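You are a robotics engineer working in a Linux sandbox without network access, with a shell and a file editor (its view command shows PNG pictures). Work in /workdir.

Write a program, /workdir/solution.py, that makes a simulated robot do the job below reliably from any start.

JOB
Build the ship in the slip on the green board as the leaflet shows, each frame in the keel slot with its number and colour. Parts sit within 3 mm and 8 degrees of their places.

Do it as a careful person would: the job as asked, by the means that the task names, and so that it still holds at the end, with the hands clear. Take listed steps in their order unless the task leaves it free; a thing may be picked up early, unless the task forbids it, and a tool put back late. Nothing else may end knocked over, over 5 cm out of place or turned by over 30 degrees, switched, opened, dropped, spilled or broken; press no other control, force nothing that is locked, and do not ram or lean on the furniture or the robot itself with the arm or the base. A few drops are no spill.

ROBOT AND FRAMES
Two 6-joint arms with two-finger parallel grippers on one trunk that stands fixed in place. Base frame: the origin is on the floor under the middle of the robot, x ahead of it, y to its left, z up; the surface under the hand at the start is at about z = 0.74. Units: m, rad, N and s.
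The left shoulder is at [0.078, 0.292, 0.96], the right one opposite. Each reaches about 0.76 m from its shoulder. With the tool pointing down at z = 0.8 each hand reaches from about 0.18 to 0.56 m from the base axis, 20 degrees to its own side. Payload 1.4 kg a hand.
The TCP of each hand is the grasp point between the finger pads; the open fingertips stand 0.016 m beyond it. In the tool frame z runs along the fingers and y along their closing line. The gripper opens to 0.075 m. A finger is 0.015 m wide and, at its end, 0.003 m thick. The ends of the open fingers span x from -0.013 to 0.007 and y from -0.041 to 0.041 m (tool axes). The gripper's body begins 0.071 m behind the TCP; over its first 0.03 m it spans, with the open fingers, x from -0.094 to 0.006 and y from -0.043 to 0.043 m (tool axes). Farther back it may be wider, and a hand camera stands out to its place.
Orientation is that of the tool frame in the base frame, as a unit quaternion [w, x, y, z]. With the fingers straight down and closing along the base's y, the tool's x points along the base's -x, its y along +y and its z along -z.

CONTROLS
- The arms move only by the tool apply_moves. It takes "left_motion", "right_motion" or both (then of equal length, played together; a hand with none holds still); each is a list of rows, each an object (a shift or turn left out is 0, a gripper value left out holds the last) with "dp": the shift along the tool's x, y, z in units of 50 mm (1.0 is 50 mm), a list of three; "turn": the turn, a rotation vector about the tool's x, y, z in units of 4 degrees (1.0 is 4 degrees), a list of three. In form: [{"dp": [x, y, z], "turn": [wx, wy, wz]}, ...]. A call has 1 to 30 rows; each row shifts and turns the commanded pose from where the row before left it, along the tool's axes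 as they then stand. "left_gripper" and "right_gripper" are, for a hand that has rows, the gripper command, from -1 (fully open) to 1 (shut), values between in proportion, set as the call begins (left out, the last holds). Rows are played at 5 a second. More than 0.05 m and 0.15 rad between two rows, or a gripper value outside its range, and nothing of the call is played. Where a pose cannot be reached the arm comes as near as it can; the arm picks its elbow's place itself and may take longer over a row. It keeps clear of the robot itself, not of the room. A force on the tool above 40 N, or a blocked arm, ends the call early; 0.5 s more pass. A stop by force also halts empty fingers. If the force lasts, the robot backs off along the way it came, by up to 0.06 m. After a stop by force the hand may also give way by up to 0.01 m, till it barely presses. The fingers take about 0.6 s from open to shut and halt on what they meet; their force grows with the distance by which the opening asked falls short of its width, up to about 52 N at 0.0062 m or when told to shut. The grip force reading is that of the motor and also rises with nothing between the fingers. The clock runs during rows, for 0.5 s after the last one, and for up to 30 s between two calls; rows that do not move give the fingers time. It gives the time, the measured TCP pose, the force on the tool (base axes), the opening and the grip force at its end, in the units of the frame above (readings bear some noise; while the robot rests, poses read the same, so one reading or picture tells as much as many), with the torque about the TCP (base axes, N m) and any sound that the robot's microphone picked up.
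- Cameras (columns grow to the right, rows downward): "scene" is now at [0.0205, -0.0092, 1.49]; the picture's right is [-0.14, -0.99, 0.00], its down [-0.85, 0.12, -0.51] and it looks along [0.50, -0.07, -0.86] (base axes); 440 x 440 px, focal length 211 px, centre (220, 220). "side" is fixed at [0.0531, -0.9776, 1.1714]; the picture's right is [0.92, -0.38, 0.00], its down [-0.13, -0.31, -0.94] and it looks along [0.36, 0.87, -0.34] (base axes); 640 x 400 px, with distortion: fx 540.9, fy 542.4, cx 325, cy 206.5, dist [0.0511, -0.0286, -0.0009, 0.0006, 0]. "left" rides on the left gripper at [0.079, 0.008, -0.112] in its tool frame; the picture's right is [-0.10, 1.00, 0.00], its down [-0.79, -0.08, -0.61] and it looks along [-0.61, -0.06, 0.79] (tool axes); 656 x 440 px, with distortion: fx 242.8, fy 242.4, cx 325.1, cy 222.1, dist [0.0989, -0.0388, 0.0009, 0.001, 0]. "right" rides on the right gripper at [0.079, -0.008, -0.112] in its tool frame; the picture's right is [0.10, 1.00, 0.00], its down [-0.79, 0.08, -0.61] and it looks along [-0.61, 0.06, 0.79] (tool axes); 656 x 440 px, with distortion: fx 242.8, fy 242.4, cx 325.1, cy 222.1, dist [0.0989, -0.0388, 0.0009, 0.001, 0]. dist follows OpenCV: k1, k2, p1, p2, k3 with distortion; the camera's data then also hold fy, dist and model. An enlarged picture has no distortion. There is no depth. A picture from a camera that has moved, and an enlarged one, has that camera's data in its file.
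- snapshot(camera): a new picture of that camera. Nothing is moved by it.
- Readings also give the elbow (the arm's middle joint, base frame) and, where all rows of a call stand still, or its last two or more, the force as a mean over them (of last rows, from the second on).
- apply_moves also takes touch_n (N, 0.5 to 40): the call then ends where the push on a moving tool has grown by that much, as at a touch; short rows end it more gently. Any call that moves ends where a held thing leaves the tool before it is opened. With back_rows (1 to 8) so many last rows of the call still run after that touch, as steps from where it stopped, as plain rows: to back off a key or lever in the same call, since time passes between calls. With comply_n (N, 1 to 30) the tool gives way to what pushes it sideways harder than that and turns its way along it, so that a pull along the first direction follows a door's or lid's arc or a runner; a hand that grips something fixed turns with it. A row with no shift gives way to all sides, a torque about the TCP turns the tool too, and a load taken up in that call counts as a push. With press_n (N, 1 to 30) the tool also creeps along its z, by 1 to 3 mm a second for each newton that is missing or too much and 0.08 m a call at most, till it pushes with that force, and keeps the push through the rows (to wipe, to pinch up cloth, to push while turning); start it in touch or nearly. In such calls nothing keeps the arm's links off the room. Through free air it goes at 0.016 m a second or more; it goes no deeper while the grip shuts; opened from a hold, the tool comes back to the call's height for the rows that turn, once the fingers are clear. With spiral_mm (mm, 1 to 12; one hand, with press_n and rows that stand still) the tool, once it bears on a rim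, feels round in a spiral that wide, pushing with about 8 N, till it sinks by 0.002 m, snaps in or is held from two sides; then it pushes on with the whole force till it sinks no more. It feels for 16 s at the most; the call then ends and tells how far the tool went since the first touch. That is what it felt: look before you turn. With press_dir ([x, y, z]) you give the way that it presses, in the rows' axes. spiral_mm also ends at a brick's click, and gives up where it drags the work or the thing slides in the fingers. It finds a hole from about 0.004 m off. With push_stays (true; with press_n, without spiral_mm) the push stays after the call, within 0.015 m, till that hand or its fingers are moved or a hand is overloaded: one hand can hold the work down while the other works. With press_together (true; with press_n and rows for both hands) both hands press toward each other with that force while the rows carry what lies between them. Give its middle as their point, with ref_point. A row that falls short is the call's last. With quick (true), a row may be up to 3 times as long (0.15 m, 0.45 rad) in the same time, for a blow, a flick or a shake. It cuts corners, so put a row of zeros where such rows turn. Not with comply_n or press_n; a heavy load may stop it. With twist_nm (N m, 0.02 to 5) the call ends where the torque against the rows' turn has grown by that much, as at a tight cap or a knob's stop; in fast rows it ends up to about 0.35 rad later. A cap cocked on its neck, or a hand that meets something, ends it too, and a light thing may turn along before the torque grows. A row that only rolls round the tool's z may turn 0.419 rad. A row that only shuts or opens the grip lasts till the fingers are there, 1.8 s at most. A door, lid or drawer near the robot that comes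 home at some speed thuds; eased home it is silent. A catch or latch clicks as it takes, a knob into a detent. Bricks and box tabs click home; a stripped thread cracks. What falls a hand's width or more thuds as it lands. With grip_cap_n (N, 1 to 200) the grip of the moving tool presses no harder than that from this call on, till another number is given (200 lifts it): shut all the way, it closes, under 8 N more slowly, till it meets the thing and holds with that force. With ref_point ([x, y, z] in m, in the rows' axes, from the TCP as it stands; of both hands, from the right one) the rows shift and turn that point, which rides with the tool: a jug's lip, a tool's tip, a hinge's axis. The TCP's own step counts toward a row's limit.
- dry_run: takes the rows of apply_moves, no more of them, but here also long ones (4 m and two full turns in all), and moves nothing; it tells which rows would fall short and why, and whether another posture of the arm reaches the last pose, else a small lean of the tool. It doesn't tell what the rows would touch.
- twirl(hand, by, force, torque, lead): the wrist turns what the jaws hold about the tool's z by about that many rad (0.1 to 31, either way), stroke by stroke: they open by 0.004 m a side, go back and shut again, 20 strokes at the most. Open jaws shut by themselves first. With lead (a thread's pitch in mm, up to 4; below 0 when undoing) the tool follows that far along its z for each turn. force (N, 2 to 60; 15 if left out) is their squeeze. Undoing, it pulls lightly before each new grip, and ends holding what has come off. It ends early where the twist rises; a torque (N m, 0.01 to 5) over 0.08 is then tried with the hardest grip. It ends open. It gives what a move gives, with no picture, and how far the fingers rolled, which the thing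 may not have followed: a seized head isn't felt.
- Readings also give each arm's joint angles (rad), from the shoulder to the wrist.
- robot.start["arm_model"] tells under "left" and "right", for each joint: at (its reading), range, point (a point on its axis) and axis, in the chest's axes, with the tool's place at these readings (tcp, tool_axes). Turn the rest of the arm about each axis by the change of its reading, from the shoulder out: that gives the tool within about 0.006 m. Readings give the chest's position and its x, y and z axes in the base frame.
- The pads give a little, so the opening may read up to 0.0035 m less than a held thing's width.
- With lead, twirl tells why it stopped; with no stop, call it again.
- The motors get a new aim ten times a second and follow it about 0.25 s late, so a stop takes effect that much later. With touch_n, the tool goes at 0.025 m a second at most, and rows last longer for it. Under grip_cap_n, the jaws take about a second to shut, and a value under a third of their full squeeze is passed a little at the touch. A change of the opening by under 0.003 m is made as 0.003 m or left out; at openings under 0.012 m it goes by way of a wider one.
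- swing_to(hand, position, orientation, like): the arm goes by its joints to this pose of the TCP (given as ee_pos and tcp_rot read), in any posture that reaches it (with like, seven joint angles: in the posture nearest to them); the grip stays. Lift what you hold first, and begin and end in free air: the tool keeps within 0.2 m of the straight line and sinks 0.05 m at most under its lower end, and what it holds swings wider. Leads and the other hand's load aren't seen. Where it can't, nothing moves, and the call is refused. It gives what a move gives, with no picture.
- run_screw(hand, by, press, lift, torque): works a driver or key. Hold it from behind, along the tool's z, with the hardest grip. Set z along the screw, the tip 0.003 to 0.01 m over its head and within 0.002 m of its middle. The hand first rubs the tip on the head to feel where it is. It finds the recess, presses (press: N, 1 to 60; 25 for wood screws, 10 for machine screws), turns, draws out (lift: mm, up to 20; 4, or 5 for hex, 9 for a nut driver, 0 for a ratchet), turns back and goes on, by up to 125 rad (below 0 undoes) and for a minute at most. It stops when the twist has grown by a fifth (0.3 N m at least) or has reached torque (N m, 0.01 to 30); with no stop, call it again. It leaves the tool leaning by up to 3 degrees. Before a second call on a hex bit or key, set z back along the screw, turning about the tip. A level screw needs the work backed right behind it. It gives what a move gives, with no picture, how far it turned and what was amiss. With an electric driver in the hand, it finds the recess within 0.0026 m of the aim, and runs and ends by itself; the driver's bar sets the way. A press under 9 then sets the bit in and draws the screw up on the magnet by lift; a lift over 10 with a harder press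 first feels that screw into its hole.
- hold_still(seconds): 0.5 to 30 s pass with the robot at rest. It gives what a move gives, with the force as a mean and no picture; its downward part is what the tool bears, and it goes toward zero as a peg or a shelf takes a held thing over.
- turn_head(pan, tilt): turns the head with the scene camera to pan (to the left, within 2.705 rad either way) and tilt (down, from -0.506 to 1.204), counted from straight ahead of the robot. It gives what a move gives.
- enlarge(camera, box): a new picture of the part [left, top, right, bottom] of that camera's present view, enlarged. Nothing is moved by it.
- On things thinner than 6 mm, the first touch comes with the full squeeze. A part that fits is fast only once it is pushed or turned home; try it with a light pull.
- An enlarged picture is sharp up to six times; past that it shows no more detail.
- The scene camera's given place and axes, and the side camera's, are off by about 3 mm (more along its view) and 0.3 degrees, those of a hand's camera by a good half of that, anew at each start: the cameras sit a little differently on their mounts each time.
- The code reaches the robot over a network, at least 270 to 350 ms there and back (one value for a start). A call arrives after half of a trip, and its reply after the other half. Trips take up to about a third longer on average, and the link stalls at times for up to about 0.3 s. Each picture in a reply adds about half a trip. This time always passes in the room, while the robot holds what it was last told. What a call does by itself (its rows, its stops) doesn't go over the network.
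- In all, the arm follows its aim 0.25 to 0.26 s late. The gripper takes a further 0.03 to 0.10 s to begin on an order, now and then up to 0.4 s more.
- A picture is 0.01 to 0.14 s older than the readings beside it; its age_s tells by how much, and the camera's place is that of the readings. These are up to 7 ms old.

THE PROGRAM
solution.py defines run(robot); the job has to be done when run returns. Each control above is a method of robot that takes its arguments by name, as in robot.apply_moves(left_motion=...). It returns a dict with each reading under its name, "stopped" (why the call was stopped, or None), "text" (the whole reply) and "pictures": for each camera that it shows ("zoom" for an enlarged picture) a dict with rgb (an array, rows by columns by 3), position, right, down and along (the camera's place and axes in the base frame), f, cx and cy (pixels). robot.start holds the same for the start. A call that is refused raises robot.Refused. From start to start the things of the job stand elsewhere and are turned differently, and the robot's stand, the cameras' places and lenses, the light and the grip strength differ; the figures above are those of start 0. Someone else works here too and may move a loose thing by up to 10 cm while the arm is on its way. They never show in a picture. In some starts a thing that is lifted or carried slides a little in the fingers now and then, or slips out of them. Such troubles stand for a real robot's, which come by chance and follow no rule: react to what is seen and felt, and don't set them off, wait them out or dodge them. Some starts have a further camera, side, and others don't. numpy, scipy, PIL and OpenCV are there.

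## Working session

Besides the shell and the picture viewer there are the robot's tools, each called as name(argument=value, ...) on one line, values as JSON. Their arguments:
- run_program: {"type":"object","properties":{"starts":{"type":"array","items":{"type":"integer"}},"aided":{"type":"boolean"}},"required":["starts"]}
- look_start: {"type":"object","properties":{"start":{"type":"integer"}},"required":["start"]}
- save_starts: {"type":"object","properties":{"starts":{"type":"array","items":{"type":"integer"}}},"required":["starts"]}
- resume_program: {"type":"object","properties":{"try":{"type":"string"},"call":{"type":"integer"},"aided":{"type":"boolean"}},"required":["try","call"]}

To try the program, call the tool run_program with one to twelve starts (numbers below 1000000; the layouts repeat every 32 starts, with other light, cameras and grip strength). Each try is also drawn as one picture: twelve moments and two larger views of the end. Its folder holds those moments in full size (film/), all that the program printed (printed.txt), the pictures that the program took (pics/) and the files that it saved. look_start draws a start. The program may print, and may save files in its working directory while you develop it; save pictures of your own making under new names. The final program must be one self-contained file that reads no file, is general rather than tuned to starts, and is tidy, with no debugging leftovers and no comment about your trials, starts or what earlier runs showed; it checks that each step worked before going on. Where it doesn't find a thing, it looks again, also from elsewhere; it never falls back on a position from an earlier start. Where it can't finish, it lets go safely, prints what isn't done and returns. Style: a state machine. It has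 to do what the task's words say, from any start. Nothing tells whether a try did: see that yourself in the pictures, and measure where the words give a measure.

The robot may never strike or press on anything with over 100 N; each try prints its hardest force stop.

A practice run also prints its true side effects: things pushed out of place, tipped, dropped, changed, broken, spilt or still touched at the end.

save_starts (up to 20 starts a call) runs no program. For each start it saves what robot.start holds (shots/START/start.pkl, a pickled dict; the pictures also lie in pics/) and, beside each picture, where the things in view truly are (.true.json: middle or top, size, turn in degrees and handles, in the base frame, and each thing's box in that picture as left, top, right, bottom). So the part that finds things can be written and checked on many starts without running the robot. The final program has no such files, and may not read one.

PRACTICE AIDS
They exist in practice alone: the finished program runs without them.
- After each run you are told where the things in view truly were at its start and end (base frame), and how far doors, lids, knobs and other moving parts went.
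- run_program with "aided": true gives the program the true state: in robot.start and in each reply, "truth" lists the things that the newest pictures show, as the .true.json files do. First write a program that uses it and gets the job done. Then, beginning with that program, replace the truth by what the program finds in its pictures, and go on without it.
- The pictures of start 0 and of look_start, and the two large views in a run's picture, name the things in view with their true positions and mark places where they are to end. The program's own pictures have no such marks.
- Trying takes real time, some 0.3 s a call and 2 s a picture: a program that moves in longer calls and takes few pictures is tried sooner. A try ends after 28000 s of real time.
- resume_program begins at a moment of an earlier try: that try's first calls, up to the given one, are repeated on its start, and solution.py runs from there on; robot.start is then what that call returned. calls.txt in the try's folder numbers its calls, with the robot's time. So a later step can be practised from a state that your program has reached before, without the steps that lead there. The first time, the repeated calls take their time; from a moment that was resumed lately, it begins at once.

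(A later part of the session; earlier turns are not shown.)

```bash
cd /workdir && cat src/50_arm.py src/55_room.py src/60_find.py
```

```text
# ----------------------------------------------------------------------------- arms

def reading_pose(reply, hand):
    w, x, y, z = reply[hand + "_tcp_rot"]
    return pose(reply[hand + "_ee_pos"], Rotation.from_quat([x, y, z, w]).as_matrix())


class Linkage:
    """One arm's joints, and how its true pose differs from what the motors read.

    The difference is learnt from the pictures: an offset for each joint, a shift of the whole arm,
    a twist of the tool, and the sag of three joints.
    """
    JOINTS = [0, 1, 3, 4, 5, 6]
    LEAST_BEND = 0.4                        # keeps the elbow from straightening out
    DOUBT = np.r_[np.array([1, 1.5, 1.5, 4, 3, 4]) * DEG, [0.03] * 3, [0.003] * 3, [0.4 * DEG] * 3, 0.02, 0.04, 0.06]
    SCATTER = np.diag(np.r_[[0.001] * 3, [0.25 * DEG] * 3] ** 2)

    def __init__(self, start, hand):
        model = start["arm_model"][hand]
        chest = pose(start["chest position"], square_up(np.array(start["chest axes"]).T))
        self.zero = np.array(model["at"])[self.JOINTS]
        self.low, self.high = np.array(model["range"])[self.JOINTS].T
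        self.low[2] = max(self.low[2], self.LEAST_BEND)
        self.points = apply(chest, np.array(model["point"])[self.JOINTS])
        self.axes = unit(np.array(model["axis"])[self.JOINTS]) @ chest[:3, :3].T
        self.tool = chest @ pose(model["tcp"], square_up(np.array(model["tool_axes"]).T))
        self.cross = skew(self.axes)
        self.error, self.doubt = np.zeros(len(self.DOUBT)), np.diag(self.DOUBT ** 2)
        self.learn(self.zero, self.tool, np.diag([0.009 ** 2] * 3 + [1.0] * 3))

    def chain(self, q):
        """The tool's pose, and each joint's axis and a point on it."""
        angle = (q - self.zero)[..., None, None]
        turns = np.eye(3) + np.sin(angle) * self.cross + (1 - np.cos(angle)) * (self.cross @ self.cross)
        links = pose(self.points - (turns @ self.points[..., None])[..., 0], turns)
        frames = np.stack(list(itertools.accumulate(np.moveaxis(links, -3, 0), np.matmul)), -3)
        axes = (frames[..., :3, :3] @ self.axes[..., None])[..., 0]
        points = (frames[..., :3, :3] @ self.points[..., None])[..., 0] + frames[..., :3, 3]
        return frames[..., 5, :, :] @ self.tool, axes, points

    def read_pose(self, q):
        return self.chain(q)[0]

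    def true_chain(self, q, error):
        T, axes, points = self.chain(q)
        levers = (points[..., 5:, :] + T[..., None, :3, 3]) / 2 - points[..., 1:4, :]
        bent = q + error[..., :6]
        bent[..., 1:4] += error[..., 15:] * np.cross(axes[..., 1:4, :], levers)[..., 2]
        T, axes, points = self.chain(bent)
        return shifted(T, error[..., 6:9]) @ twist_pose(error[..., 9:15]), axes, points + error[..., None, 6:9]

    def true_pose(self, q):
        return self.true_chain(q, self.error)[0]

    def sensitivity(self, q):
        nudged = self.true_chain(q, self.error + 1e-5 * np.eye(len(self.error)))[0]
        return pose_twist(inv(self.true_pose(q)) @ nudged).T / 1e-5

    def pose_doubt(self, q):
        slope = self.sensitivity(q)
        return slope @ self.doubt @ slope.T + self.SCATTER

    def learn(self, q, seen, covariance):
        slope = self.sensitivity(q)
        gain = self.doubt @ slope.T @ inv(slope @ self.doubt @ slope.T + covariance + self.SCATTER)
        self.error = self.error + gain @ pose_twist(inv(self.true_pose(q)) @ seen)
        self.doubt = self.doubt - gain @ slope @ self.doubt + np.diag((0.004 * self.DOUBT) ** 2)

    def seeds(self, goals):
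        """Postures to start from, with the elbow up and the wrist unflipped."""
        way = goals[:, :3, 3] - 0.15 * goals[:, :3, 2] - 0.044 * goals[:, :3, 0] - self.points[0]
        q = np.tile([0, 0.4, 1.6, 0.9, np.pi / 2, 0], (len(goals), 1))
        q[:, 0] = np.arctan2(way[:, 1], way[:, 0]) * self.axes[0, 2]
        twist = inv(self.read_pose(q)) @ goals
        roll = np.arctan2(twist[:, 1, 0] - twist[:, 0, 1], twist[:, 0, 0] + twist[:, 1, 1])
        q[:, 5] = np.clip(roll * (self.axes[5] @ self.tool[:3, 2]), self.low[5], self.high[5])
        return q

    def solve(self, goals, seeds=None, true=True):
        """For a stack of tool poses, the joint readings that come nearest, and which of them get there."""
        q = self.seeds(goals) if seeds is None else np.array(np.broadcast_to(seeds, (len(goals), 6)))
        weight, size, active = np.array([1, 1, 1, 0.2, 0.2, 0.2]), np.full(len(q), np.inf), np.arange(len(q))
        for step in range(30):
            T, axes, points = self.true_chain(q[active], self.error) if true else self.chain(q[active])
            miss = weight * np.c_[(goals[active] - T)[:, :3, 3], rot_vector((goals[active] @ inv(T))[:, :3, :3])]
            last, size[active] = size[active], norm(miss, axis=1)
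            going = (size[active] > 2e-5) & ((step < 6) | (size[active] < 0.95 * last))
            active, miss = active[going], miss[going]
            if not len(active):
                break
            slope = np.concatenate([np.cross(axes, T[:, None, :3, 3] - points), axes], 2)[going] * weight
            damping = (1e-5 + 0.1 * size[active, None, None] ** 2) * np.eye(6)
            change = np.linalg.solve(slope @ slope.swapaxes(1, 2) + damping, slope @ miss[..., None])[..., 0]
            change /= np.maximum(1, 2 * np.abs(change).max(1, keepdims=True))
            q[active] = np.clip(q[active] + change, self.low, self.high)
        return q, size < 2e-4


class Arm:
    """One arm with its hand and camera: where it is, and the calls that move it."""
    FULL_OPENING = 0.075
    ROW_UNITS = np.repeat([0.05, 4 * DEG], 3)
    ROW_GRAIN = np.repeat([0.0001, 0.01 * DEG], 3)          # the robot plays rows in whole multiples of these
    WIND_UP = np.array([1, 0, 0, 0, 1, 1]) * 0.6 * DEG      # takes up the slack in the joints that bear no weight
    CREEP = 0.0015                          # the length of a row in slow moves

    def __init__(self, robot, hand):
        self.robot, self.hand, self.side = robot, hand, 1 if hand == "left" else -1
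        self.linkage = Linkage(robot.start, hand)
        self.tool = Node(pose())
        mount = inv(reading_pose(robot.start, hand)) @ camera_pose(robot.start["pictures"][hand])
        self.camera = Node(mount, self.tool)
        self.fingers = [Body(finger_shape(side), pose(), self.tool) for side in (1, -1)]
        self.finger_skins = [np.vstack([fine[fine[:, 2] > -0.01], finger.shape.skin(0.008)])
                             for finger in self.fingers for fine in [finger.shape.skin(0.003)]]
        self.palm_skin = palm_shape().skin(0.013)
        self.drift = pose()                 # what the last picture showed beyond the linkage's model
        self.fresh = True                   # no picture has been taken since the last long move
        self.lag = np.zeros(6)              # how far the soft joints trail the command as the hand comes down
        self.command = None
        self.parked = self.calibrated = False
        self.read(robot.start)

    def read(self, reply):
        seed = np.array(reply[self.hand + "_joint angles"])[Linkage.JOINTS]
        self.q = self.linkage.solve(reading_pose(reply, self.hand)[None], seed, true=False)[0][0]
        self.width = reply[self.hand + "_grip_width"]
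        self.tool.local = self.linkage.true_pose(self.q) @ self.drift
        for finger, side in zip(self.fingers, (1, -1)):
            finger.local = pose((0, side * self.width / 2, 0))

    def doubt(self):
        """The leeway of the tool's pose before a picture is fitted."""
        if self.fresh:
            return 1.3 * np.linalg.cholesky(self.linkage.pose_doubt(self.q))
        return leeway(0.0008, 0.25 * DEG)

    def trust(self, covariance):
        """Takes over the tool's pose as a picture has just shown it."""
        if self.fresh:
            self.linkage.learn(self.q, self.tool.local, covariance)
        self.drift, self.fresh = inv(self.linkage.true_pose(self.q)) @ self.tool.local, False

    def park_pose(self):
        return pose((0.14, self.side * 0.6, 0.99), tool_turn(self.side * 75 * DEG, 15 * DEG))

    def skin(self, width):
        spread = [skin + (0, side * width / 2, 0) for skin, side in zip(self.finger_skins, (1, -1))]
        return np.vstack(spread + [self.palm_skin])

    def view(self, points=None):
        return zoomed(self.robot, self.hand, self.camera, points, 0.3)

    def swing(self, T):
        """Goes to a pose by the robot's own means, after which its command is known exactly."""
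        x, y, z, w = Rotation.from_matrix(T[:3, :3]).as_quat()
        reply = self.robot.swing_to(hand=self.hand, position=T[:3, 3].tolist(), orientation=[w, x, y, z])
        self.command, self.drift, self.fresh = T, pose(), True
        self.read(reply)

    def play(self, joints, opening=None):
        """One row for each of the postures; with an opening, the fingers are set as the rows begin."""
        self.parked = False
        for first in range(0, len(joints), 30):
            rows, command = [], self.command
            for T in self.linkage.read_pose(joints[first:first + 30]):
                step = np.rint(pose_twist(inv(command) @ T) / self.ROW_GRAIN) * self.ROW_GRAIN
                command = command @ twist_pose(step)
                shift, turn = (step / self.ROW_UNITS).reshape(2, 3).tolist()
                rows.append({"dp": shift, "turn": turn})
            call = {self.hand + "_motion": rows}
            if opening is not None:
                call[self.hand + "_gripper"] = float(1 - 2 * min(opening / self.FULL_OPENING, 1))
            reply = self.robot.apply_moves(**call)
            self.command = command
            self.read(reply)
            if reply["stopped"]:
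                self.command = reading_pose(reply, self.hand)
                raise Trouble(f"the {self.hand} arm was stopped: {reply['stopped']}")

    def aim(self):
        return self.linkage.solve(self.command[None], self.q, true=False)[0][0]

    def follow(self, postures, pace=1.0, opening=None):
        """Goes through postures that lie close together, starting and ending gently."""
        postures = np.vstack([self.aim(), postures])
        poses = self.linkage.read_pose(postures)
        shift, turn = pose_gap(poses[:-1], poses[1:])
        way = np.r_[0, np.cumsum(np.maximum(shift / 0.042, turn / 0.12) + 1e-9)] / pace
        speeds = np.ones(int(way[-1]) + 3)
        speeds[[0, -2, -1]] = 0.45, 0.55, 0.2
        marks = np.cumsum(speeds) / speeds.sum() * way[-1]
        self.play(np.stack([np.interp(marks, way, joint) for joint in postures.T], 1), opening)

    def aimed_pose(self):
        return self.linkage.true_pose(self.aim() - self.lag) @ self.drift

    def line(self, start, end, step):
        """Commands for a straight move in steps of about that length, which ends gently."""
        shift, turn = pose_gap(start, end)
        speeds = np.r_[np.ones(1 + int(max(shift, 0.2 * turn) / step)), 0.5]
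        poses = blend(start, end, np.cumsum(speeds) / speeds.sum())
        return self.linkage.solve(poses @ inv(self.drift), self.q)[0] + self.lag

    def glide(self, T, step):
        self.play(self.line(self.aimed_pose(), T, step))

    def eased(self):
        """Commands that take off the load with which the hand leans on whatever it touches."""
        return self.line(self.aimed_pose(), self.tool.pose, self.CREEP)

    def lift(self, height):
        self.play(np.vstack([self.eased(), self.line(self.tool.pose, raised(self.tool.pose, height), 0.008)]))

    def descend(self, top, T):
        """Comes slowly down from one pose to another, always in the same way, so that the joints trail alike."""
        start = self.tool.pose
        rise = top[2, 3] - start[2, 3]
        corner = raised(start, rise) if rise > 0 else raised(top, -rise)
        up = np.vstack([self.eased(), self.line(start, corner, 0.006), self.line(corner, top, 0.006)])
        down = self.line(top, T, self.CREEP)
        wound = np.r_[np.linspace(0, 1, len(up)) ** 3, np.maximum(1 - np.arange(1, len(down) + 1) / min(len(down), 8), 0)]
        self.play(np.vstack([up, down]) + wound[:, None] * self.WIND_UP)

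    def lower(self, T):
        """Comes down to a pose in free air, and learns how far the joints trail."""
        self.descend(raised(T, 0.012), T)
        trail = self.aim() - self.q - self.lag
        if np.abs(trail).max() < 1.5 * DEG:
            self.lag += 0.3 * trail

    def travel(self, path, pace, opening=None):
        """A long move, after which nothing that the last picture showed holds any more."""
        self.drift, self.fresh = pose(), True
        self.follow(path[1:] + self.lag, pace, opening)

    def inward(self):
        """The level direction from the tool to the shoulder. An upward force bends the arm the other way."""
        return unit((self.linkage.points[0] - self.tool.pose[:3, 3]) * (1, 1, 0))

    def set_fingers(self, opening):
        self.play(np.tile(self.aim(), (4, 1)), opening)


# ----------------------------------------------------------------------------- room to move

class Relief:
    """The height of everything on the bench, grown by a row of margins, and the robot's own beam."""
    MARGINS = np.array([0, 1, 2, 3, 5, 8, 12, 18])
    CORNER, SIZE = np.array([-0.1, -0.9]), (950, 1700)      # the cells are 1 mm wide; heights are in 0.1 mm

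    def __init__(self, board, bodies):
        x, y = np.ogrid[:self.SIZE[0], :self.SIZE[1]]
        x, y = x + (self.CORNER[0] - board[0, 3]) / MM, y + (self.CORNER[1] - board[1, 3]) / MM
        leaflet = np.minimum(1.6 * (x - 150), 270) * (x > 162) * (np.abs(y) < 260)
        clutter = 50.0 * ((y < -590) | (y > 495))
        heights = (10 * (np.maximum(leaflet, clutter) + board[2, 3] / MM - BOARD_THICK)).astype(np.int16)
        tops = []
        for body in bodies:
            T, shape = body.pose, body.shape
            for k in np.flatnonzero(shape.normals @ T[2, :3] > 0.15):
                points = apply(T, shape.points[shape.first[k]:shape.first[k + 1]])
                loops = np.split((points[:, :2] - self.CORNER) / MM, shape.cuts[k])
                tops.append((10 * points[:, 2].max() / MM, loops))
        drawn = np.zeros(self.SIZE, np.int16)
        for height, loops in sorted(tops, key=lambda top: top[0]):
            cv2.fillPoly(drawn, [np.rint(8 * loop[:, ::-1]).astype(np.int32) for loop in loops], height, shift=3)
        layers = [np.maximum(heights, drawn)]
        for grow in np.diff(self.MARGINS).tolist():
            disc = cv2.getStructuringElement(cv2.MORPH_ELLIPSE, (2 * grow + 1, 2 * grow + 1))
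            layers.append(cv2.dilate(layers[-1], disc) + 10 * grow)
        self.layers = cv2.merge(layers).reshape(-1, len(layers))

    def under(self, points):
        cell = np.clip(np.rint((points[..., :2] - self.CORNER) / MM).astype(int), 0, np.array(self.SIZE) - 1)
        return cell[..., 0] * self.SIZE[1] + cell[..., 1]

    def clearance(self, points):
        """For each set of points, the largest of the margins that it keeps, or -1, in mm."""
        over = (10 / MM * points[..., 2:]).astype(np.int16) > self.layers[self.under(points)]
        return np.r_[-1, self.MARGINS][over.all(-2).sum(-1)]

    def settled(self, part, poses, count):
        """Lets the part down from each pose and tips it until its middle is lowest, judged by so many points."""
        skin, middle = RNG.permutation(part.skin)[:count], part.surface.mean(0, keepdims=True)
        for first in (0.01, 0.003):
            points, centres = apply(poses, skin), apply(poses, middle)
            sunk = self.layers[self.under(points), 0] * (MM / 10) - points[..., 2]
            arms = (points - centres)[..., :2]
            gain = inv(3 * arms.swapaxes(1, 2) @ arms / len(skin) + 0.02 ** 2 * np.eye(2))
            slope = np.zeros((len(poses), 2, 1))
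            for soft in np.geomspace(first, first / 20, 8):
                left = sunk - (arms @ slope)[..., 0]
                share = np.exp((left - left.max(1, keepdims=True)) / soft)
                slope += soft * gain @ arms.swapaxes(1, 2) @ (share / share.sum(1, keepdims=True))[..., None]
            turn = np.c_[slope[:, 1], -slope[:, 0], np.zeros(len(poses))]
            poses = raised(turned_about(centres[:, 0], turn) @ poses, (sunk - (arms @ slope)[..., 0]).max(1))
        return poses


SHELF = shelf_shape()


def robot_gap(points, joints):
    """For each set of points, how far it keeps from the beam and from the arm's own upper links, in mm."""
    beam = norm(np.maximum(np.maximum(SHELF.low - points, points - SHELF.high), 0), axis=-1)
    shoulder, upper = joints[..., 1:2, :], joints[..., 2:3, :] - joints[..., 1:2, :]
    share = np.clip(np.sum((points - shoulder) * upper, -1) / np.sum(upper ** 2, -1), -0.3, 1)
    link = norm(points - shoulder - share[..., None] * upper, axis=-1) - 0.045
    return np.minimum(beam, link).min(-1) / MM


def link_points(joints):
    """Points on the underside of the forearm and the wrist."""
    centres = np.stack([(joints[:, 2] + joints[:, 3]) / 2, joints[:, 3], joints[:, 4]], 1)
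    ring = 0.04 * np.array([(1, 0, -0.5), (-1, 0, -0.5), (0, 1, -0.5), (0, -1, -0.5), (0, 0, -1)])
    return (centres[:, :, None] + ring).reshape(len(joints), -1, 3)


def room_at(arm, q, skin, relief):
    """For each posture, the clearance from the things on the bench and from the robot itself."""
    T, _, joints = arm.linkage.true_chain(q, arm.linkage.error)
    points = apply(T, skin)
    return relief.clearance(np.concatenate([points, link_points(joints)], 1)), robot_gap(points, joints)


def strain(linkage, q):
    """How awkward each posture is: near full stretch or near a joint's stop."""
    joints = linkage.chain(q)[2]
    stretch = norm(joints[:, 3] - joints[:, 1], axis=1)
    spare = np.minimum(q - linkage.low, linkage.high - q).min(1)
    cost = np.maximum((stretch - 0.46) / 0.03, 0) ** 2 + np.maximum((0.25 - spare) / 0.1, 0) ** 2
    return np.where((stretch > 0.508) | (spare < 0.06), np.inf, cost)


def find_path(arm, goal, skin, relief):
    """Postures from the present one to `goal` that keep clear: straight, or lifted and bowed aside."""
    linkage, ends = arm.linkage, np.array([arm.q, goal])
    poses = linkage.true_pose(ends)
    tops = np.r_[np.arange(poses[:, 2, 3].min(), 1.06, 0.015), RNG.uniform(poses[:, 2, 3].min(), 1.06, 150)]
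    shifts = RNG.normal(0, 0.05, (len(tops), 2, 3)) * (np.arange(len(tops)) >= len(tops) - 150)[:, None, None]
    shifts[..., 2] = np.maximum(tops[:, None] - poses[:, 2, 3], 0)
    vias = linkage.solve(shifted(poses, shifts).reshape(-1, 4, 4), np.tile(ends, (len(tops), 1)))[0].reshape(-1, 2, 6)
    routes = np.concatenate([np.tile(ends[:1], (len(tops), 1, 1)), vias, np.tile(ends[1:], (len(tops), 1, 1))], 1)
    lengths = 0.5 * np.abs(np.diff(routes, axis=1)).max(2)
    end_room = room_at(arm, ends, skin, relief)
    for margin, robot_margin in ((18, 30), (12, 20), (5, 10)):
        for index in np.argsort(lengths.sum(1) + norm(shifts[..., :2], axis=2).sum(1)):
            way = np.r_[0, np.cumsum(lengths[index] + 1e-9)]
            marks = np.linspace(0, way[-1], 3 + int(way[-1] / 0.012))
            path = np.stack([np.interp(marks, way, joint) for joint in routes[index].T], 1)
            slack = np.maximum(np.c_[marks, way[-1] - marks] - 0.02, 0) * 150 - 2
            needs = [np.minimum((room + slack).min(1), most) for room, most in zip(end_room, (margin, robot_margin))]
            if all((room >= need[sample]).all() for sample in (slice(2, None, 5), slice(None))
                   for room, need in zip(room_at(arm, path[sample], skin, relief), needs)):
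                return path
    raise Trouble(f"there is no clear way for the {arm.hand} arm")


# ----------------------------------------------------------------------------- finding

BOARD_LEVEL = 0.745
DOUBTFUL, SURE = 0.7, 1.2                               # merits of a find


def guess_board(view):
    """The pose of the green board to about a centimetre, and how well the picture fits it."""
    cell = 0.005
    grid = np.stack(np.meshgrid(np.arange(-0.1, 1, cell), np.arange(-1, 1, cell), [BOARD_LEVEL], indexing="ij"), -1)[:, :, 0]
    uv = view.project(grid)
    colour = tint(view.sample(uv))
    green = (colour[..., 1] < -0.2) & (colour[..., 2] < 0.02)
    wood = (colour[..., 1] > 0.05) & (colour[..., 2] < -0.15)
    evidence = (view.inside(uv) * (green - 0.5 * wood)).astype(np.float32)
    x, y = np.ogrid[-0.235:0.2351:cell, -0.46:0.4601:cell]
    on_board = (x > BOARD_X[0] * MM) & (x < BOARD_X[1] * MM) & (np.abs(y) < BOARD_Y[1] * MM)
    pattern = np.where(on_board, 1, -1.0 * (x < BOARD_X[1] * MM + 0.03)).astype(np.float32) / on_board.sum()
    score = cv2.filter2D(evidence, -1, pattern, borderType=cv2.BORDER_CONSTANT)
    return pose(grid[np.unravel_index(np.argmax(score), score.shape)]), score.max()


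def joined(tiles):
    """One picture out of enlarged pictures that a camera took from one place."""
    f = tiles[0]["f"]
    lows = np.array([(-tile["cx"], -tile["cy"]) for tile in tiles]) * [[f / tile["f"]] for tile in tiles]
    sizes = np.array([tile["rgb"].shape[1::-1] for tile in tiles]) * [[f / tile["f"]] for tile in tiles]
    origin = lows.min(0)
    size = np.rint((lows + sizes).max(0) - origin).astype(int)
    rgb = np.zeros((size[1], size[0], 3), np.uint8)
    for tile, low in zip(tiles, lows):
        scale = f / tile["f"]
        warp = np.c_[scale * np.eye(2), low - origin + (scale - 1) / 2]
        cv2.warpAffine(tile["rgb"], warp, size.tolist(), rgb, cv2.INTER_LINEAR, cv2.BORDER_TRANSPARENT)
    return dict(tiles[0], rgb=rgb, cx=-origin[0], cy=-origin[1])


def density(stray, spread):
    spread = np.array(spread, np.float32)
    return np.exp(-0.5 * np.sum((stray / spread) ** 2, -1)) / (15.7 * spread.prod())


class Evidence:
    """Tells where a part's colours would explain a view better than the known bodies do."""
    ODD = 0.03                                           # density of colours that nothing explains

    def __init__(self, view, bodies):
        drawing = Drawing(view, bodies)
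        seen = tint(cv2.GaussianBlur(view.rgb, (0, 0), 1.0) / view.gain)
        colours = np.where(drawing.colours.any(1, keepdims=True), drawing.colours, np.float32(BENCH))
        stray, owners = seen - tint(colours)[drawing.face], drawing.owners[drawing.face]
        for index in np.flatnonzero(np.bincount(owners[owners >= 0]) > owners.size / 20):
            stray[owners == index] -= np.median(stray[::3, ::3][owners[::3, ::3] == index], 0)
        shadow = np.array([0.3, 0, 0], np.float32)
        usual = 0.7 * density(stray, (0.15, 0.06, 0.07)) + 0.3 * density(stray + shadow, (0.35, 0.1, 0.12))
        self.view = view
        self.table = np.dstack([seen, np.log(usual + self.ODD), drawing.nearness]).reshape(-1, 5)

    def gains(self, uv, colours):
        view = self.view
        cell = np.clip(np.rint(uv).astype(int), 0, (view.width - 1, view.height - 1))
        row = self.table[cell[..., 1] * view.width + cell[..., 0]]
        gain = np.log(density(row[..., :3] - colours, (0.33, 0.11, 0.14)) + self.ODD) - row[..., 3]
        return np.clip(gain / 3, -1, 1) * view.inside(uv), row[..., 4]

    def score(self, part, poses, count):
        """For each pose, the share of the part that is seen, less what is belied or runs on beyond it."""
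        shape, view, pick = part.shape, self.view, RNG.permutation(len(part.faces))[:count]
        normals = shape.normals[part.faces[pick]]
        colours = tint(shape.colours[part.faces[pick]] * shade(normals @ poses[0, 2, :3])).astype(np.float32)
        T = (inv(view.camera.pose) @ poses).astype(np.float32)
        seen, middle = apply(T, part.surface[pick].astype(np.float32)), apply(T, shape.middle[None])
        facing = np.maximum(-unit(middle) @ T[:, :3, :3] @ normals.T, 0)[:, 0]
        gains, nearness = self.gains(view.pixels(seen), colours)
        shown = nearness * (seen[..., 2] - 0.003) < 1
        angles = np.arange(12) * np.pi / 6
        ring = 0.55 * norm(shape.high - shape.low) * np.c_[np.cos(angles), np.sin(angles), np.zeros(12)]
        beyond = np.maximum(self.gains(view.pixels(middle + ring), colours.mean(0))[0], 0).mean(1)
        return np.sum(facing * shown * gains, 1) / (facing.sum(1) + 1e-6) - 0.7 * beyond

    def likely_poses(self, part, lay, turns, middle, half):
        """The best few poses, apart from each other, that `lay` makes of places and yaws in a rectangle on the board."""
        size = part.size
        tries = int(np.prod(half) / min(size, 0.1) ** 2 * 4000 / np.clip(turns, 0.1 / size, 16)) + 200
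        places = np.c_[middle + half * RNG.uniform(-1, 1, (tries, 2)), RNG.uniform(-np.pi, np.pi, tries)]
        lots = np.array_split(places, 1 + tries // 4000)
        places = places[np.argsort(-np.concatenate([self.score(part, lay(lot, 80), 60) for lot in lots]))[:80]]
        for wobble in (1, 0.6, 0.3):
            shifts = RNG.normal(0, wobble * np.array([size / 20, size / 20, min(0.015 / size, 0.4)]), (12, 80, 3))
            shifts[0] = 0
            scores = self.score(part, lay((places + shifts).reshape(-1, 3), 400), 300).reshape(12, 80)
            places, scores = (places + shifts)[scores.argmax(0), np.arange(80)], scores.max(0)
        best = []
        for index in np.argsort(-scores):
            gaps = places[best] - places[index]
            if ((norm(gaps[:, :2], axis=1) > size / 4) | ((np.cos(gaps[:, 2] * turns) < 0.8) & (turns <= 4))).all():
                best.append(index)
        return lay(places[best[:5]], 2000)


def over_edge(places):
    """How far points in the board's axes lie outside the board."""
    low, high = np.array([BOARD_X, BOARD_Y]).T * MM
    return np.maximum(low - places[..., :2], places[..., :2] - high).max(-1)


def standing(places):
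    """Upright poses in the board's axes for rows of x, y and yaw."""
    heights = -BOARD_THICK * MM * np.clip(over_edge(places) / 0.01, 0, 1)
    return pose(np.c_[places[:, :2], heights], rot(places[:, 2:] * (0, 0, 1)))
```

```bash
cd /workdir && cat src/65_bench.py src/70_plan.py dbg.py; cat t14.py t33.py t43.py
```

```text
class Workbench:
    """What is known to stand on the bench, and how it is found."""
    WHOLE = np.array([-0.035, -0.03]), np.array([0.215, 0.48])     # middle and half sizes, in the board's axes
    PATCHES = np.array(list(itertools.product((-0.14, 0.07), np.linspace(-0.42, 0.38, 5))))
    PATCH = np.array([0.12, 0.12])                                 # half sizes of what a hand's camera searches at once

    def __init__(self, robot):
        self.robot = robot
        self.board = Body(board_shape(), pose())
        self.slip, self.stands = Body(slip_shape(), pose(), self.board), Body(stands_shape(), pose(), self.board)
        self.landmarks = [self.board, self.slip, self.stands]
        self.backdrop = [Body(bench_shape(), pose(), self.board), Body(SHELF, pose())]
        self.parts = kit(self.slip)
        self.head = None                    # the head's camera, once it has been fitted to the board

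    def known_parts(self, but=None):
        return [part for part in self.parts if part.found and part is not but]

    def bodies(self, but=None):
        return self.landmarks + self.backdrop + self.known_parts(but)

    def relief(self, but=None):
        return Relief(self.board.pose, self.landmarks + self.known_parts(but))

    def head_picture(self, box=None):
        whole = [0, 0, *self.robot.start["pictures"]["scene"]["rgb"].shape[1::-1]]
        return self.robot.enlarge(camera="scene", box=box or whole)["pictures"]["zoom"]

    def face_board(self):
        """Turns the head to the board, and places the board roughly."""
        for pan in (0, -0.6, 0.6):
            self.robot.turn_head(pan=pan, tilt=1.05)
            picture = self.head_picture()
            place, score = guess_board(View(picture, Node(camera_pose(picture))))
            if score > 0.35:
                self.board.local = place
                self.robot.turn_head(pan=float(np.arctan2(place[1, 3], 1)), tilt=1.05)
                return
        raise Trouble("the green board is not in sight")

    def overview(self):
        """A sharp view of the whole board from the head camera, put together from enlarged pieces."""
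        if self.head is None:
            self.face_board()
        picture = self.head_picture()
        camera, side = Node(camera_pose(picture)), picture["rgb"].shape[0]
        middle, half = self.WHOLE
        spots = np.c_[middle + half * RNG.uniform(-1, 1, (2000, 2)), RNG.uniform(0, 0.05, 2000)]
        uv = np.clip(View(picture, camera).project(apply(self.board.pose, spots)), 0, side - 1)
        step = int(side / 5.5)
        origin = (uv.min(0) + uv.max(0) - step * np.ceil(np.ptp(uv, axis=0) / step)) // 2
        corners = np.clip(origin + step * np.unique((uv - origin) // step, axis=0), 0, side - step).astype(int)
        view = View(joined([self.head_picture([*c.tolist(), *(c + step).tolist()]) for c in corners]), camera)
        free = {camera: leeway((0.003, 0.003, 0.005), 0.3 * DEG)}
        free[self.slip if self.head else self.board] = leeway((0.006, 0.006, 0), (0, 0, 0.5 * DEG))
        fit = Fit([view], self.bodies(), [self.board, self.slip], free, [0.015, 0.006, 0.003], 60)
        if min(fit.support([self.board])[0], fit.support([self.slip])[0]) < 0.35:
            raise Trouble("the board and the slip do not look as they should")
        self.head = camera
        return view

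    def head_view(self, points):
        return zoomed(self.robot, "scene", self.head, points, 0.16)

    def resting_leeway(self, part, shift, turn):
        """How a part on the board may be off; one that is astray or lies over the board's edge may also be tilted."""
        if part.astray:
            spans = norm((part.shape.high - part.shape.low) * (1 - np.eye(3)), axis=1)
            return part.leeway(shift, np.clip(2 * shift / spans, 1 * DEG, 8 * DEG), part.shape.middle)
        outside = over_edge(apply(part.local, part.shape.corners))
        tilt = 0.3 * DEG + (outside.min() < 0.002 < outside.max() + 0.004) * min(0.005 / part.size, 7 * DEG)
        pivot = part.shape.middle
        if part.kind.stands and not part.rest:
            tilt, pivot = 1.2 * DEG, np.zeros(3)
        sink = 0.0002 + 0.0015 * (outside.max() > -0.002)
        return part.leeway((shift, shift, sink), (tilt, tilt, turn), pivot, part.pose[:3, :3].T)

    def guesses(self, part, evidence, area, fallen):
        """Yields lots of poses that the part may have, with their odds: in a stand or its seat, upright, on a side."""
        if part.kind.stands:
            poses = self.board.pose @ standing(np.c_[part.kind.stands, np.zeros(len(part.kind.stands))] * MM)
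            taken = [other.pose[:3, 3] for other in self.known_parts(but=part)]
            poses = [T for T in poses if all(norm(T[:3, 3] - place) > 0.01 for place in taken)]
            yield 1.35, sorted(poses, key=lambda T: -evidence.score(part, T[None], 2000)[0])[:2]
        if part.astray:
            yield 1.2, [part.host.pose @ part.seat]
        relief = self.relief(but=part) if part.astray and fallen else None
        for index, rest in enumerate(part.rests if fallen else part.rests[:not part.kind.stands]):
            def lay(places, count):
                poses = self.board.pose @ standing(places) @ rest
                return relief.settled(part, poses, count) if relief else poses
            yield 1 - 0.15 * bool(index), evidence.likely_poses(part, lay, 1 if index else part.kind.turns, *area)

    def find(self, part, view, area=WHOLE, others=(), doubtful=True):
        """Looks in the view for a better place for a loose part. A doubtful or fallen find counts only if asked."""
        bodies = self.bodies(but=part) + list(others)
        evidence, known = Evidence(view, bodies), (part.merit, part.pose)
        results = [known]
        for odds, poses in self.guesses(part, evidence, area, doubtful):
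            results += [(odds * merit, T) for merit, T in (self.verify(part, T, evidence, bodies) for T in poses)]
            if max(merit for merit, _ in results) >= SURE:
                break
        best = max(results, key=lambda result: result[0])
        part.merit, T = best if best[0] >= (DOUBTFUL if doubtful else SURE) else known
        if part.kind is CASK and T[0, 2] > 0.5:         # its ends are alike, and the near one is easier to take
            T = T @ turned_about(part.shape.middle, (0, np.pi, 0))
        part.put(T, self.board)
        if part.astray:
            rested = self.relief(but=part).settled(part, T[None], 2000)[0]
            if norm(apply(rested, part.shape.corners) - apply(T, part.shape.corners), axis=1).max() < 0.004:
                part.put(rested, self.board)

    def verify(self, part, T, evidence, bodies):
        """Fits the part's edges to the view from a guessed pose; gives the merit of the fit and the pose."""
        part.put(T, self.board)
        shift = np.clip(part.size / 25, 0.002, 0.006)
        piece = evidence.view.around(apply(T, part.shape.corners), 40)
        free = {part: self.resting_leeway(part, shift, np.clip(0.004 / part.size, 3 * DEG, 10 * DEG))}
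        fit = Fit([piece], bodies + [part], [part], free, [3 * shift, 0.003, 0.002], 30)
        support, score = fit.support()[0], evidence.score(part, part.pose[None], 2000)[0]
        return (support > (0.42 if score > 0.1 else 0.75)) * (support + max(score, 0.1)), part.pose

    def survey(self, view):
        """Looks in the view for all parts that are not yet found for sure, the large ones first."""
        for doubtful in (False, True):
            for part in sorted(self.parts, key=lambda part: (not part.kind.stands, -part.size)):
                if part.merit < SURE and not part.seated:
                    self.find(part, view, doubtful=doubtful)
        for part in self.parts:
            last = apply(inv(self.board.pose) @ part.pose, part.shape.middle)[:2]
            part.unsearched = [last] * part.found + sorted(self.PATCHES, key=lambda spot: norm(spot - last))


# ----------------------------------------------------------------------------- grips and places

Place = namedtuple("Place", "host local gates caught")  # a pose on a host, and the way down to it, as for a Kind
Plan = namedtuple("Plan", "cost arm grip width place")
BOARD_WAY, STAND_WAY = ([(6, 6), HOME], 4), ([(15, 15), (5, 5), HOME], 7)
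SPARE = 0.010                                           # the fingers open this much wider than the part
REGRIP = 9                                              # the cost of putting a part down on its way
TIGHTNESS = [-1, 0, 1, 2, 3, 5, 8, 12], [np.inf, np.inf, 9, 5, 2.5, 1, 0.3, 0]


def tightness(room):
    return np.array(TIGHTNESS[1] + [0])[np.searchsorted(TIGHTNESS[0], room)]


def tool_costs(arm, stages, skin, relief):
    """How bad it is for the arm to take up, one after another, the tool poses in each column of `stages`."""
    which, seeds, sums = np.flatnonzero(stages[0][:, 2, 2] < -0.3), None, 0
    costs = np.full(len(stages[0]), np.inf)
    for tools in stages:
        if len(which):
            q, reached = arm.linkage.solve(tools[which], seeds)
            sums = sums + np.where(reached, strain(arm.linkage, q) / 2, np.inf)
            which, seeds, sums = which[sums < np.inf], q[sums < np.inf], sums[sums < np.inf]
        if len(which):
            room, gap = room_at(arm, seeds, skin, relief)
            sums += tightness(room) + np.where(gap < 8, np.inf, np.maximum(30 - gap, 0) / 8)
    costs[which] = sums
    return costs


def grip_costs(arms, part, T, relief, wanted, gate=(0, 0)):
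    """By arm, twin and grip, how bad the wanted grips are with the part at T and on its way there through a gate."""
    costs = np.full((len(arms), *part.grips.shape[:2]), np.inf)
    for width in np.unique(part.widths[wanted]):
        chosen = wanted & (part.widths == width)
        grips = part.grips[:, chosen].reshape(-1, 4, 4)
        tilted = T @ moving_ends(part.ends(grips), np.outer(np.subtract(gate, gate[0]), (0, 0, MM))) @ grips
        stages = [T @ grips, raised(tilted, max(0.04, gate[0] * MM + 0.015))]
        for arm, table in zip(arms, costs):
            table[:, chosen] = tool_costs(arm, stages, arm.skin(width + SPARE), relief).reshape(len(table), -1)
    return costs


def own_costs(arm, part, board):
    """How bad each grip is in itself, and by the room that the part leaves the hand; low grips need it fallen."""
    costs = np.full(len(part.widths), np.inf)
    for rest in {0, part.rest}:
        T = raised(board, 0.2) @ part.rests[rest]
        relief = Relief(board, [Body(part.shape, T)])
        for width in np.unique(part.widths[part.grip_rests == rest]):
            chosen = (part.grip_rests == rest) & (part.widths == width)
            costs[chosen] = tightness(relief.clearance(apply(T @ part.grips[0, chosen], arm.skin(width + SPARE)))) / 2
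    return costs + part.dislikes


def free_places(bench, part, relief, near):
    """Yields places where the part can be put down, with their cost: empty stands, then spots near `near`.

    A fallen part may stay on its side, and a stubby one may be put down aslant, to right itself.
    """
    stands = [(*stand, yaw) for stand in part.kind.stands for yaw in (0, np.pi)[:2 - part.round]]
    stands += [(*block, yaw) for block in KEEL_BLOCKS for yaw in (-np.pi / 2, np.pi / 2)] * part.is_frame
    for local in standing(np.reshape(stands, (-1, 3)) * (MM, MM, 1)):
        if relief.clearance(apply(raised(bench.board.pose @ local, 0.017), part.skin)) >= 5:
            yield 0, Place(bench.board, local, *STAND_WAY)
    shares = {0: 12 * bool(stands)}                     # shares of the part's fall, with their cost
    if part.rest:
        shares.update({1: 0} if stands else {1: 0, 0.2: 3})
    rests = dict(zip(shares, part.resting(np.outer(list(shares), part.falls[part.rest]))))
    spots = np.array(list(itertools.product(np.arange(-0.19, 0.12, 0.015), np.arange(-0.4, 0.4, 0.015))))
    spots = spots[np.argsort(norm(apply(bench.board.pose, np.c_[spots, np.zeros(len(spots))])[:, :2] - near, axis=1))]
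    taken = {}
    for spot, yaw, share in itertools.product(spots, np.array([0, 45, -45, 90, -90, 135, -135, 180]) * DEG, shares):
        local = flat_pose(*spot, 0, yaw) @ rests[share]
        if (part.round and yaw and not share) or over_edge(apply(local, part.shape.corners)).max() > -0.003:
            continue
        if all(norm(spot - other) > 0.04 for other in taken.setdefault((yaw, share), [])):
            if relief.clearance(apply(raised(bench.board.pose @ local, 0.013), part.skin)) >= 12:
                taken[yaw, share].append(spot)
                yield shares[share], Place(bench.board, local, *BOARD_WAY)


def resting_place(bench, arm, part):
    """The best place to put down a part as the hand now holds it."""
    relief = bench.relief(but=part)
    extras, places = zip(*itertools.islice(free_places(bench, part, relief, (0.35, 0.15 * arm.side)), 100))
    tools = bench.board.pose @ np.array([place.local for place in places]) @ inv(part.local)
    costs = extras + tool_costs(arm, [tools, raised(tools, 0.04)], arm.skin(arm.width + SPARE), relief)
    if costs.min() == np.inf:
        raise Trouble(f"there is no place to put down the {part.name}")
    return places[np.argmin(costs)]


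def viewpoint(bench, arms, spot):
    """The arm and the tool's pose from which a hand's camera has a clear view of a spot on the board."""
    yaws, leans = np.array(list(itertools.product(range(0, 360, 30), (0, -20, 20, 40)))).T * DEG
    turns, relief, choices = np.array([tool_turn(*angles) for angles in zip(yaws, leans)]), bench.relief(), []
    for arm in arms:
        sight = apply(arm.camera.local, np.outer(np.linspace(0.1, 1, 19), (0, -0.07, 0.25)))
        tools = pose(apply(bench.board.pose, (*spot, 0)), turns) @ pose(-sight[-1])
        costs = tool_costs(arm, [tools], np.vstack([arm.skin(Arm.FULL_OPENING), sight[:-4]]), relief)
        costs += 4 * leans ** 2 + 2 * arm.parked
        choices.append((costs.min(), arm, tools[np.argmin(costs)]))
    cost, arm, T = min(choices, key=lambda choice: choice[0])
    return (arm, T) if cost < np.inf else (None, None)


def hemmed_in(bench, arms):
    """A loose part that the growing ship would put out of reach, if there is one."""
    finals = {bench.slip: bench.slip.pose}
    for index, part in enumerate(bench.parts):
        if part.found and not part.seated and not part.kind.stands:
            ship = [Body(other.shape, finals[other]) for other in bench.parts[:index]]
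            later = Relief(bench.board.pose, bench.landmarks + ship + [p for p in bench.parts[index + 1:] if p.found])
            own = own_costs(arms[0], part, bench.board.pose)
            then, now = ((own + grip_costs(arms, part, part.pose, relief, own < np.inf)).min()
                         for relief in (later, bench.relief(but=part)))
            if then > now + 4:
                return part
        finals[part] = finals[part.host] @ part.seat
    return None


def make_plan(bench, arms, part, aside=False):
    """The arm, the grip and the place for the first move of the cheapest chain that brings the part to its seat."""
    relief, own = bench.relief(but=part), own_costs(arms[0], part, bench.board.pose)
    wanted, kind = own < np.inf, part.kind
    pick = own + grip_costs(arms, part, part.pose, relief, wanted) + 0.7 * np.array([[[arm.parked]] for arm in arms])
    places, extras = [Place(part.host, part.seat, kind.gates, kind.caught)], [0]
    tables = [grip_costs(arms, part, part.host.pose @ part.seat, relief, wanted, kind.gates[0])]
    best_case = pick.min() + (tables[0] + own).min() + REGRIP + 2
    side = sum(arms[np.argmin(costs.min((1, 2)))].side for costs in (pick, tables[0] + own))
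    more = itertools.islice(free_places(bench, part, relief, (0.34, 0.12 * side)), 160)
    while True:
        least = np.min(tables, 2)
        moves, onward = np.min(least[:, None] + least + own, (2, 3)), np.r_[0, np.full(len(places) - 1, np.inf)]
        for _ in range(3):
            onward[1:] = (np.min(moves + onward, 1) + extras + REGRIP)[1:]
        onward[0] = np.inf if aside else 0
        totals = pick.min(1) + least + onward[:, None, None]
        extra, place = next(more, (np.inf, None))
        if totals.min() <= best_case + extra:
            break
        places.append(place)
        extras.append(extra)
        tables.append(grip_costs(arms, part, bench.board.pose @ place.local, relief, wanted))
    if totals.min() == np.inf:
        raise Trouble(f"no grip brings the {part.name} to its place")
    goal, hand, index = np.unravel_index(np.argmin(totals), totals.shape)
    taken, put = np.argmin(pick[hand, :, index]), np.argmin(tables[goal][hand, :, index])
    place = places[goal]._replace(local=places[goal].local @ part.spins[put - taken])
    return Plan(totals.min(), arms[hand], part.grips[taken, index], part.widths[index], place)



# ---- development instrumentation
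import os, time, pickle, traceback
LIMIT = int(os.environ.get('X', 0)) or __LIMIT__
SKIP = __SKIP__
_log = open('log.txt', 'w', buffering=1)
_looks = open('looks.pkl', 'wb'); _n = [0]; _moves = open('moves.pkl', 'wb')
np.set_printoptions(precision=1, suppress=True, linewidth=250)
def L(*a): print(*a, file=_log)
def _overlay(view, fit):
    im = np.clip(view.rgb, 0, 255).astype(np.uint8)[:, :, ::-1].copy()
    for m in fit.marks:
        if m.view is not view: continue
        for p, a in zip(view.project(apply(m.body.pose, m.own)), m.agreement()):
            c = (0, 0, 255) if a < 0.4 else ((255, 255, 0) if m.printed else ((255, 0, 0) if m.body not in fit.free else (255, 0, 255)))
            x, y = np.rint(p).astype(int); im[max(y, 0):y + 2, max(x, 0):x + 2] = c
    return im
class _Robot:
    def __init__(s, r): s.r, s.start, s.Refused, s.calls, s.last = r, r.start, r.Refused, 0, r.start
    def __getattr__(s, k):
        def f(**kw):
            s.calls += 1; out = getattr(s.r, k)(**kw)
            if k != 'enlarge': pickle.dump((s.calls, k, kw, {a: b for a, b in out.items() if a != 'pictures'}), _moves); _moves.flush()
            if 'truth' in out: s.truth = out['truth']
            if k == 'apply_moves':
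                s.last = out
                if out['stopped']: L('   STOP', out['stopped'])
            return out
        return f
def _wrap(B):
    global Fit
    F0 = Fit
    class Fit(F0):
        def __init__(s, views, bodies, watched, free, reaches, starts=24):
            super().__init__(views, bodies, watched, free, reaches, starts)
            arm = next((a for a in B.arms if a.tool in free), None)
            if arm:
                _n[0] += 1; cv2.imwrite(f'f{_n[0]:03d}.jpg', _overlay(views[0], s), [1, 85])
                for v in views[1:]: cv2.imwrite(f'{"w" if v.camera is arm.camera else "h"}{_n[0]:03d}.jpg', _overlay(v, s), [1, 85])
                if 0: pickle.dump((_n[0], B.robot.calls, B.part.name, views[0].f, views[0].centre, views[0].gain, views[0].camera.pose, cv2.imencode('.jpg', np.clip(views[0].rgb, 0, 255).astype(np.uint8), [1, 95])[1], {**{p.name: p.pose for p in B.bench.known_parts()}, 'board': B.bench.board.pose, 'f0': arm.fingers[0].pose, 'f1': arm.fingers[1].pose}, B.anchor is not None), _looks); _looks.flush()
                t = pose_twist(inv(s.base[arm.tool]) @ arm.tool.local)
                st = s.support(B.bench.landmarks + [p for p in B.bench.parts if p.seated], [v for v in views if v.camera is arm.camera])
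                txt = f'   f{_n[0]:03d} v{len(views)} tool{t[:3] / MM}{t[3:] / DEG} st {st[0]:.2f}/{st[1]}'
                for node in free:
                    if node is not arm.tool and node is not B.bench.head:
                        t = pose_twist(inv(s.base[node]) @ node.local); su = s.support([node] if node is not arm.camera else arm.fingers, views[:1])
                        if su[1] or node is B.part: txt += f' | {getattr(node, "name", "cam")} {su[0]:.2f}/{su[1]} {t[:3] / MM}{t[3:] / DEG}'
                        if views[-1].camera is not arm.camera and node is B.part: su = s.support([node], views[-1:]); txt += f' head {su[0]:.2f}/{su[1]}'
                L(txt)
    def state(name):
        f = getattr(B, name)
        def g():
            L(f'[{B.robot.calls} t={B.robot.last.get("time", 0):.0f} real={time.time() - t0:.0f} cpu={time.process_time():.0f}] {name} {B.part.name if B.part else ""}')
            if name == 'choose' and sum(p.seated for p in B.bench.parts) >= LIMIT: return B.finish
            try: out = f()
            except Exception as e: L('   EXC', repr(e)); raise
            if name == 'check' and 'truth' in B.robot.__dict__:
                th = B.robot.truth; th = th['things'] if isinstance(th, dict) else th
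                me = apply(B.part.pose, B.part.shape.middle); t = min(th, key=lambda t: norm(t['centre'] - me))
                L('   TRUTH', t['name'], t['centre'], t.get('foot_top_z'), t['yaw'], t['tilt'], 'mine', me / MM)
            if name == 'survey':
                L('   missing', [f'{p.name} {p.merit:.2f}' for p in B.bench.parts if p.merit < SURE and not p.seated])
            if name == 'comb': L(f'   merit {B.part.merit:.2f}', apply(B.part.pose, B.part.shape.middle) / MM, f'tilt {tilt_of(B.part.pose) / DEG:.0f}')
            if name == 'choose' and B.plan and out.__name__ in ('approach', 'calibrate'):
                p = B.plan; L(f'   plan {B.part.name} {p.arm.hand} cost {p.cost:.1f} spot {apply(p.grip, PAD) / MM} lean {np.degrees(np.arcsin(-p.grip[2, 0])):.0f} to {getattr(p.place.host, "name", "board/slip")} {p.place.local[:3, 3] / MM}')
            return out
        g.__name__ = name; setattr(B, name, g)
    t0 = time.time()
    for name in __STATES__: state(name)
    dp0 = B.depth
    def depth():
        B.gaps = off0
        try: return dp0()
        finally: B.gaps = gaps
    B.depth = depth
    off0 = B.gaps; ta0 = B.tool_at; gate = [0]
    def tool_at(g): gate[0] = g[0]; return ta0(g)
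    def gaps():
        g = off0(); pl = B.plan.place; t = pose_twist(inv(pl.host.pose @ pl.local) @ B.part.pose); G = g / MM; long = np.ptp(B.part.kind.ends)
        L(f'      gate {gate[0]:g} f{_n[0]:03d} {G[0]}{G[1] if long else ""} r{t[3:] / DEG} aim {B.aim[:1 + bool(long), :2].ravel() / MM} d {(B.arm.aimed_pose() - B.arm.tool.pose)[:3, 3] / MM} F {np.array(B.robot.last[B.arm.hand + "_force"])} w {B.arm.width / MM:.1f}')
        return g
    B.gaps = gaps; B.tool_at = tool_at
def run(robot):
    if 'arm_model' not in robot.start or 'left' not in robot.start.get('pictures', {}):
        base = pickle.load(open('/workdir/shots/__START__/start.pkl', 'rb'))
        robot.start = {**base, **{k: v for k, v in robot.start.items() if k != 'pictures'}}
    B = Builder(_Robot(robot)); _wrap(B)
    for p in B.bench.parts[:SKIP]:
        p.local, p.parent, p.merit, p.seated = p.seat, p.host, 2, True
    try: B.run()
    except Exception as e: L(traceback.format_exc()); print('CRASH', repr(e))
from dev import *
def truth(k):
    import re
    return {t['name']:t for t in json.load(open(f'shots/{k}/pics/000_scene.true.json'))['things']}
NUM='one two three four five six seven eight nine'.split()
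NAMES={'keel':'plywood keel','aft deck':'aft deck','fore deck':'fore deck','deckhouse':'white deckhouse','grating':'cargo grating','capstan':'brass capstan','far cask':'water cask','near cask':'water cask',**{f'frame {i+1}':f'number {n} frame' for i,n in enumerate(NUM)}}
def load(k):
    L=pickle.load(open(glob.glob(f'runs/01[01]_start{k}/log.pkl')[0],'rb'))
    cam=Node(camera_pose(L['whole'])); whole=View(L['whole'],cam); W=Workbench(None); W.board.local,_=guess_board(whole)
    view=View(joined(L['tiles'][::-1]),cam)
    f=Fit([view],W.bodies(),[W.board,W.slip],{W.board:leeway((.006,.006,0),(0,0,.5*DEG)),cam:leeway((.003,.003,.005),.3*DEG)},[.015,.006,.003],60)
    return view,W,f
if __name__=='__main__':
  for k in map(int,sys.argv[1:]):
    t0=time.time(); view,W,f=load(k); tr=truth(k); out=[]
    off=W.board.pose[:3,3]-(np.array(tr['plywood keel']['centre'])+(.14,.01,0)) if 'plywood keel' in tr else np.zeros(3); off[2]=0
    M={}; f0=W.find
    def ff(p,*a,**k): f0(p,*a,**k); M[p]=p.merit
    W.find=ff; W.survey(view)
    for p in W.parts:
        m=M[p]; t=tr.get(NAMES.get(p.name)); err=norm(apply(p.pose,p.shape.middle)-t['centre']-off)*1000 if t and 'cask' not in p.name else 0
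        if m<1.2 or err>3 or tilt_of(p.pose)>.1: out.append(f"{p.name}:{m:.2f}"+(f'({err:.0f}mm)' if err>3 and m else '')+(f' tilt{tilt_of(p.pose)/DEG:.0f}' if tilt_of(p.pose)>.1 else '')+';')
    print(k,f'{f.support([W.board])[0]:.2f} {f.support([W.slip])[0]:.2f} {time.time()-t0:.0f}s',' '.join(out))
    cv2.imwrite(f'v/s{k}.png',overlay(view,Fit([view],W.bodies(),W.known_parts(),{},[.002])))
from dev import *
class R: pass
def world(k):
    W=Workbench(None); B,P=pickle.load(open(f'v/surv{k}.pkl','rb')); W.board.local=B
    for p in W.parts:
        T,p.merit=P[p.name]
        if p.kind is CASK and T[0,2]>.5: T=T@turned_about(p.shape.middle,(np.pi,0,0))
        p.put(T,W.board)
    r=R(); r.start=pickle.load(open(f'shots/{k}/start.pkl','rb')); return W,[Arm(r,h) for h in HANDS]
def desc(pl):
    lean=np.degrees(np.arcsin(-pl.grip[2,0])); return f"{pl.arm.hand[0].upper()}{pl.cost:.0f}/{lean:.0f}"
if __name__=='__main__':
  for k in map(int,sys.argv[1:]):
    W,arms=world(k); out=[]; t0=time.time(); fetched=[]
    while True:
        p=hemmed_in(W,arms)
        if not p or p in fetched: break
        try:
            pl=make_plan(W,arms,p,True); p.put(pl.place.host.pose@pl.place.local,pl.place.host); out.append(f'[early {p.name} {desc(pl)} to {p.pose[:3,3]} {p.pose[:3,2]}]')
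        except Trouble: out.append(f'[early {p.name} FAIL]')
        fetched.append(p)
    out.append(f'{time.time()-t0:.0f}s')
    for p in W.parts:
        s=p.name.replace('frame ','f')+':'
        try:
            if not p.found: raise Trouble
            for n in range(3):
                pl=make_plan(W,arms,p); s+=desc(pl)
                p.put(pl.place.host.pose@pl.place.local,pl.place.host)
                if pl.place.host is p.host: break
                s+='>' if pl.place.gates is BOARD_WAY[0] else '>>'
        except Trouble as e: s+='FAIL'; p.put(p.host.pose@p.seat,p.host)
        p.merit=2; p.seated=True; out.append(s)
    print(k,f'{time.time()-t0:.0f}s',' '.join(out),flush=True)
from dev import *
def replay(run,whole,tiles,W=None):
    L=lambda n:loadpic(f'runs/{run}/pics/{n:03d}_zoom.png')
    w=L(whole); cam=Node(camera_pose(w)); W=W or Workbench(None); W.board.local,_=guess_board(View(w,cam))
    view=View(joined([L(n) for n in tiles]),cam)
    f=Fit([view],W.bodies(),[W.board,W.slip],{W.board:leeway((.006,.006,0),(0,0,.5*DEG)),cam:leeway((.003,.003,.005),.3*DEG)},[.015,.006,.003],60)
    W.head=cam
    return W,view
if __name__=='__main__':
    W,view=replay('027_start8',10,range(11,17)); W.survey(view)
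    for p in W.parts[10:]: print(p.name,round(p.merit,2),apply(p.pose,p.shape.middle)/MM,round(yaw_of(p.pose)/DEG),round(tilt_of(p.pose)/DEG))
    cv2.imwrite('v/o.png',overlay(view,Fit([view],W.bodies(),W.known_parts(),{},[.002]),1.2))
```

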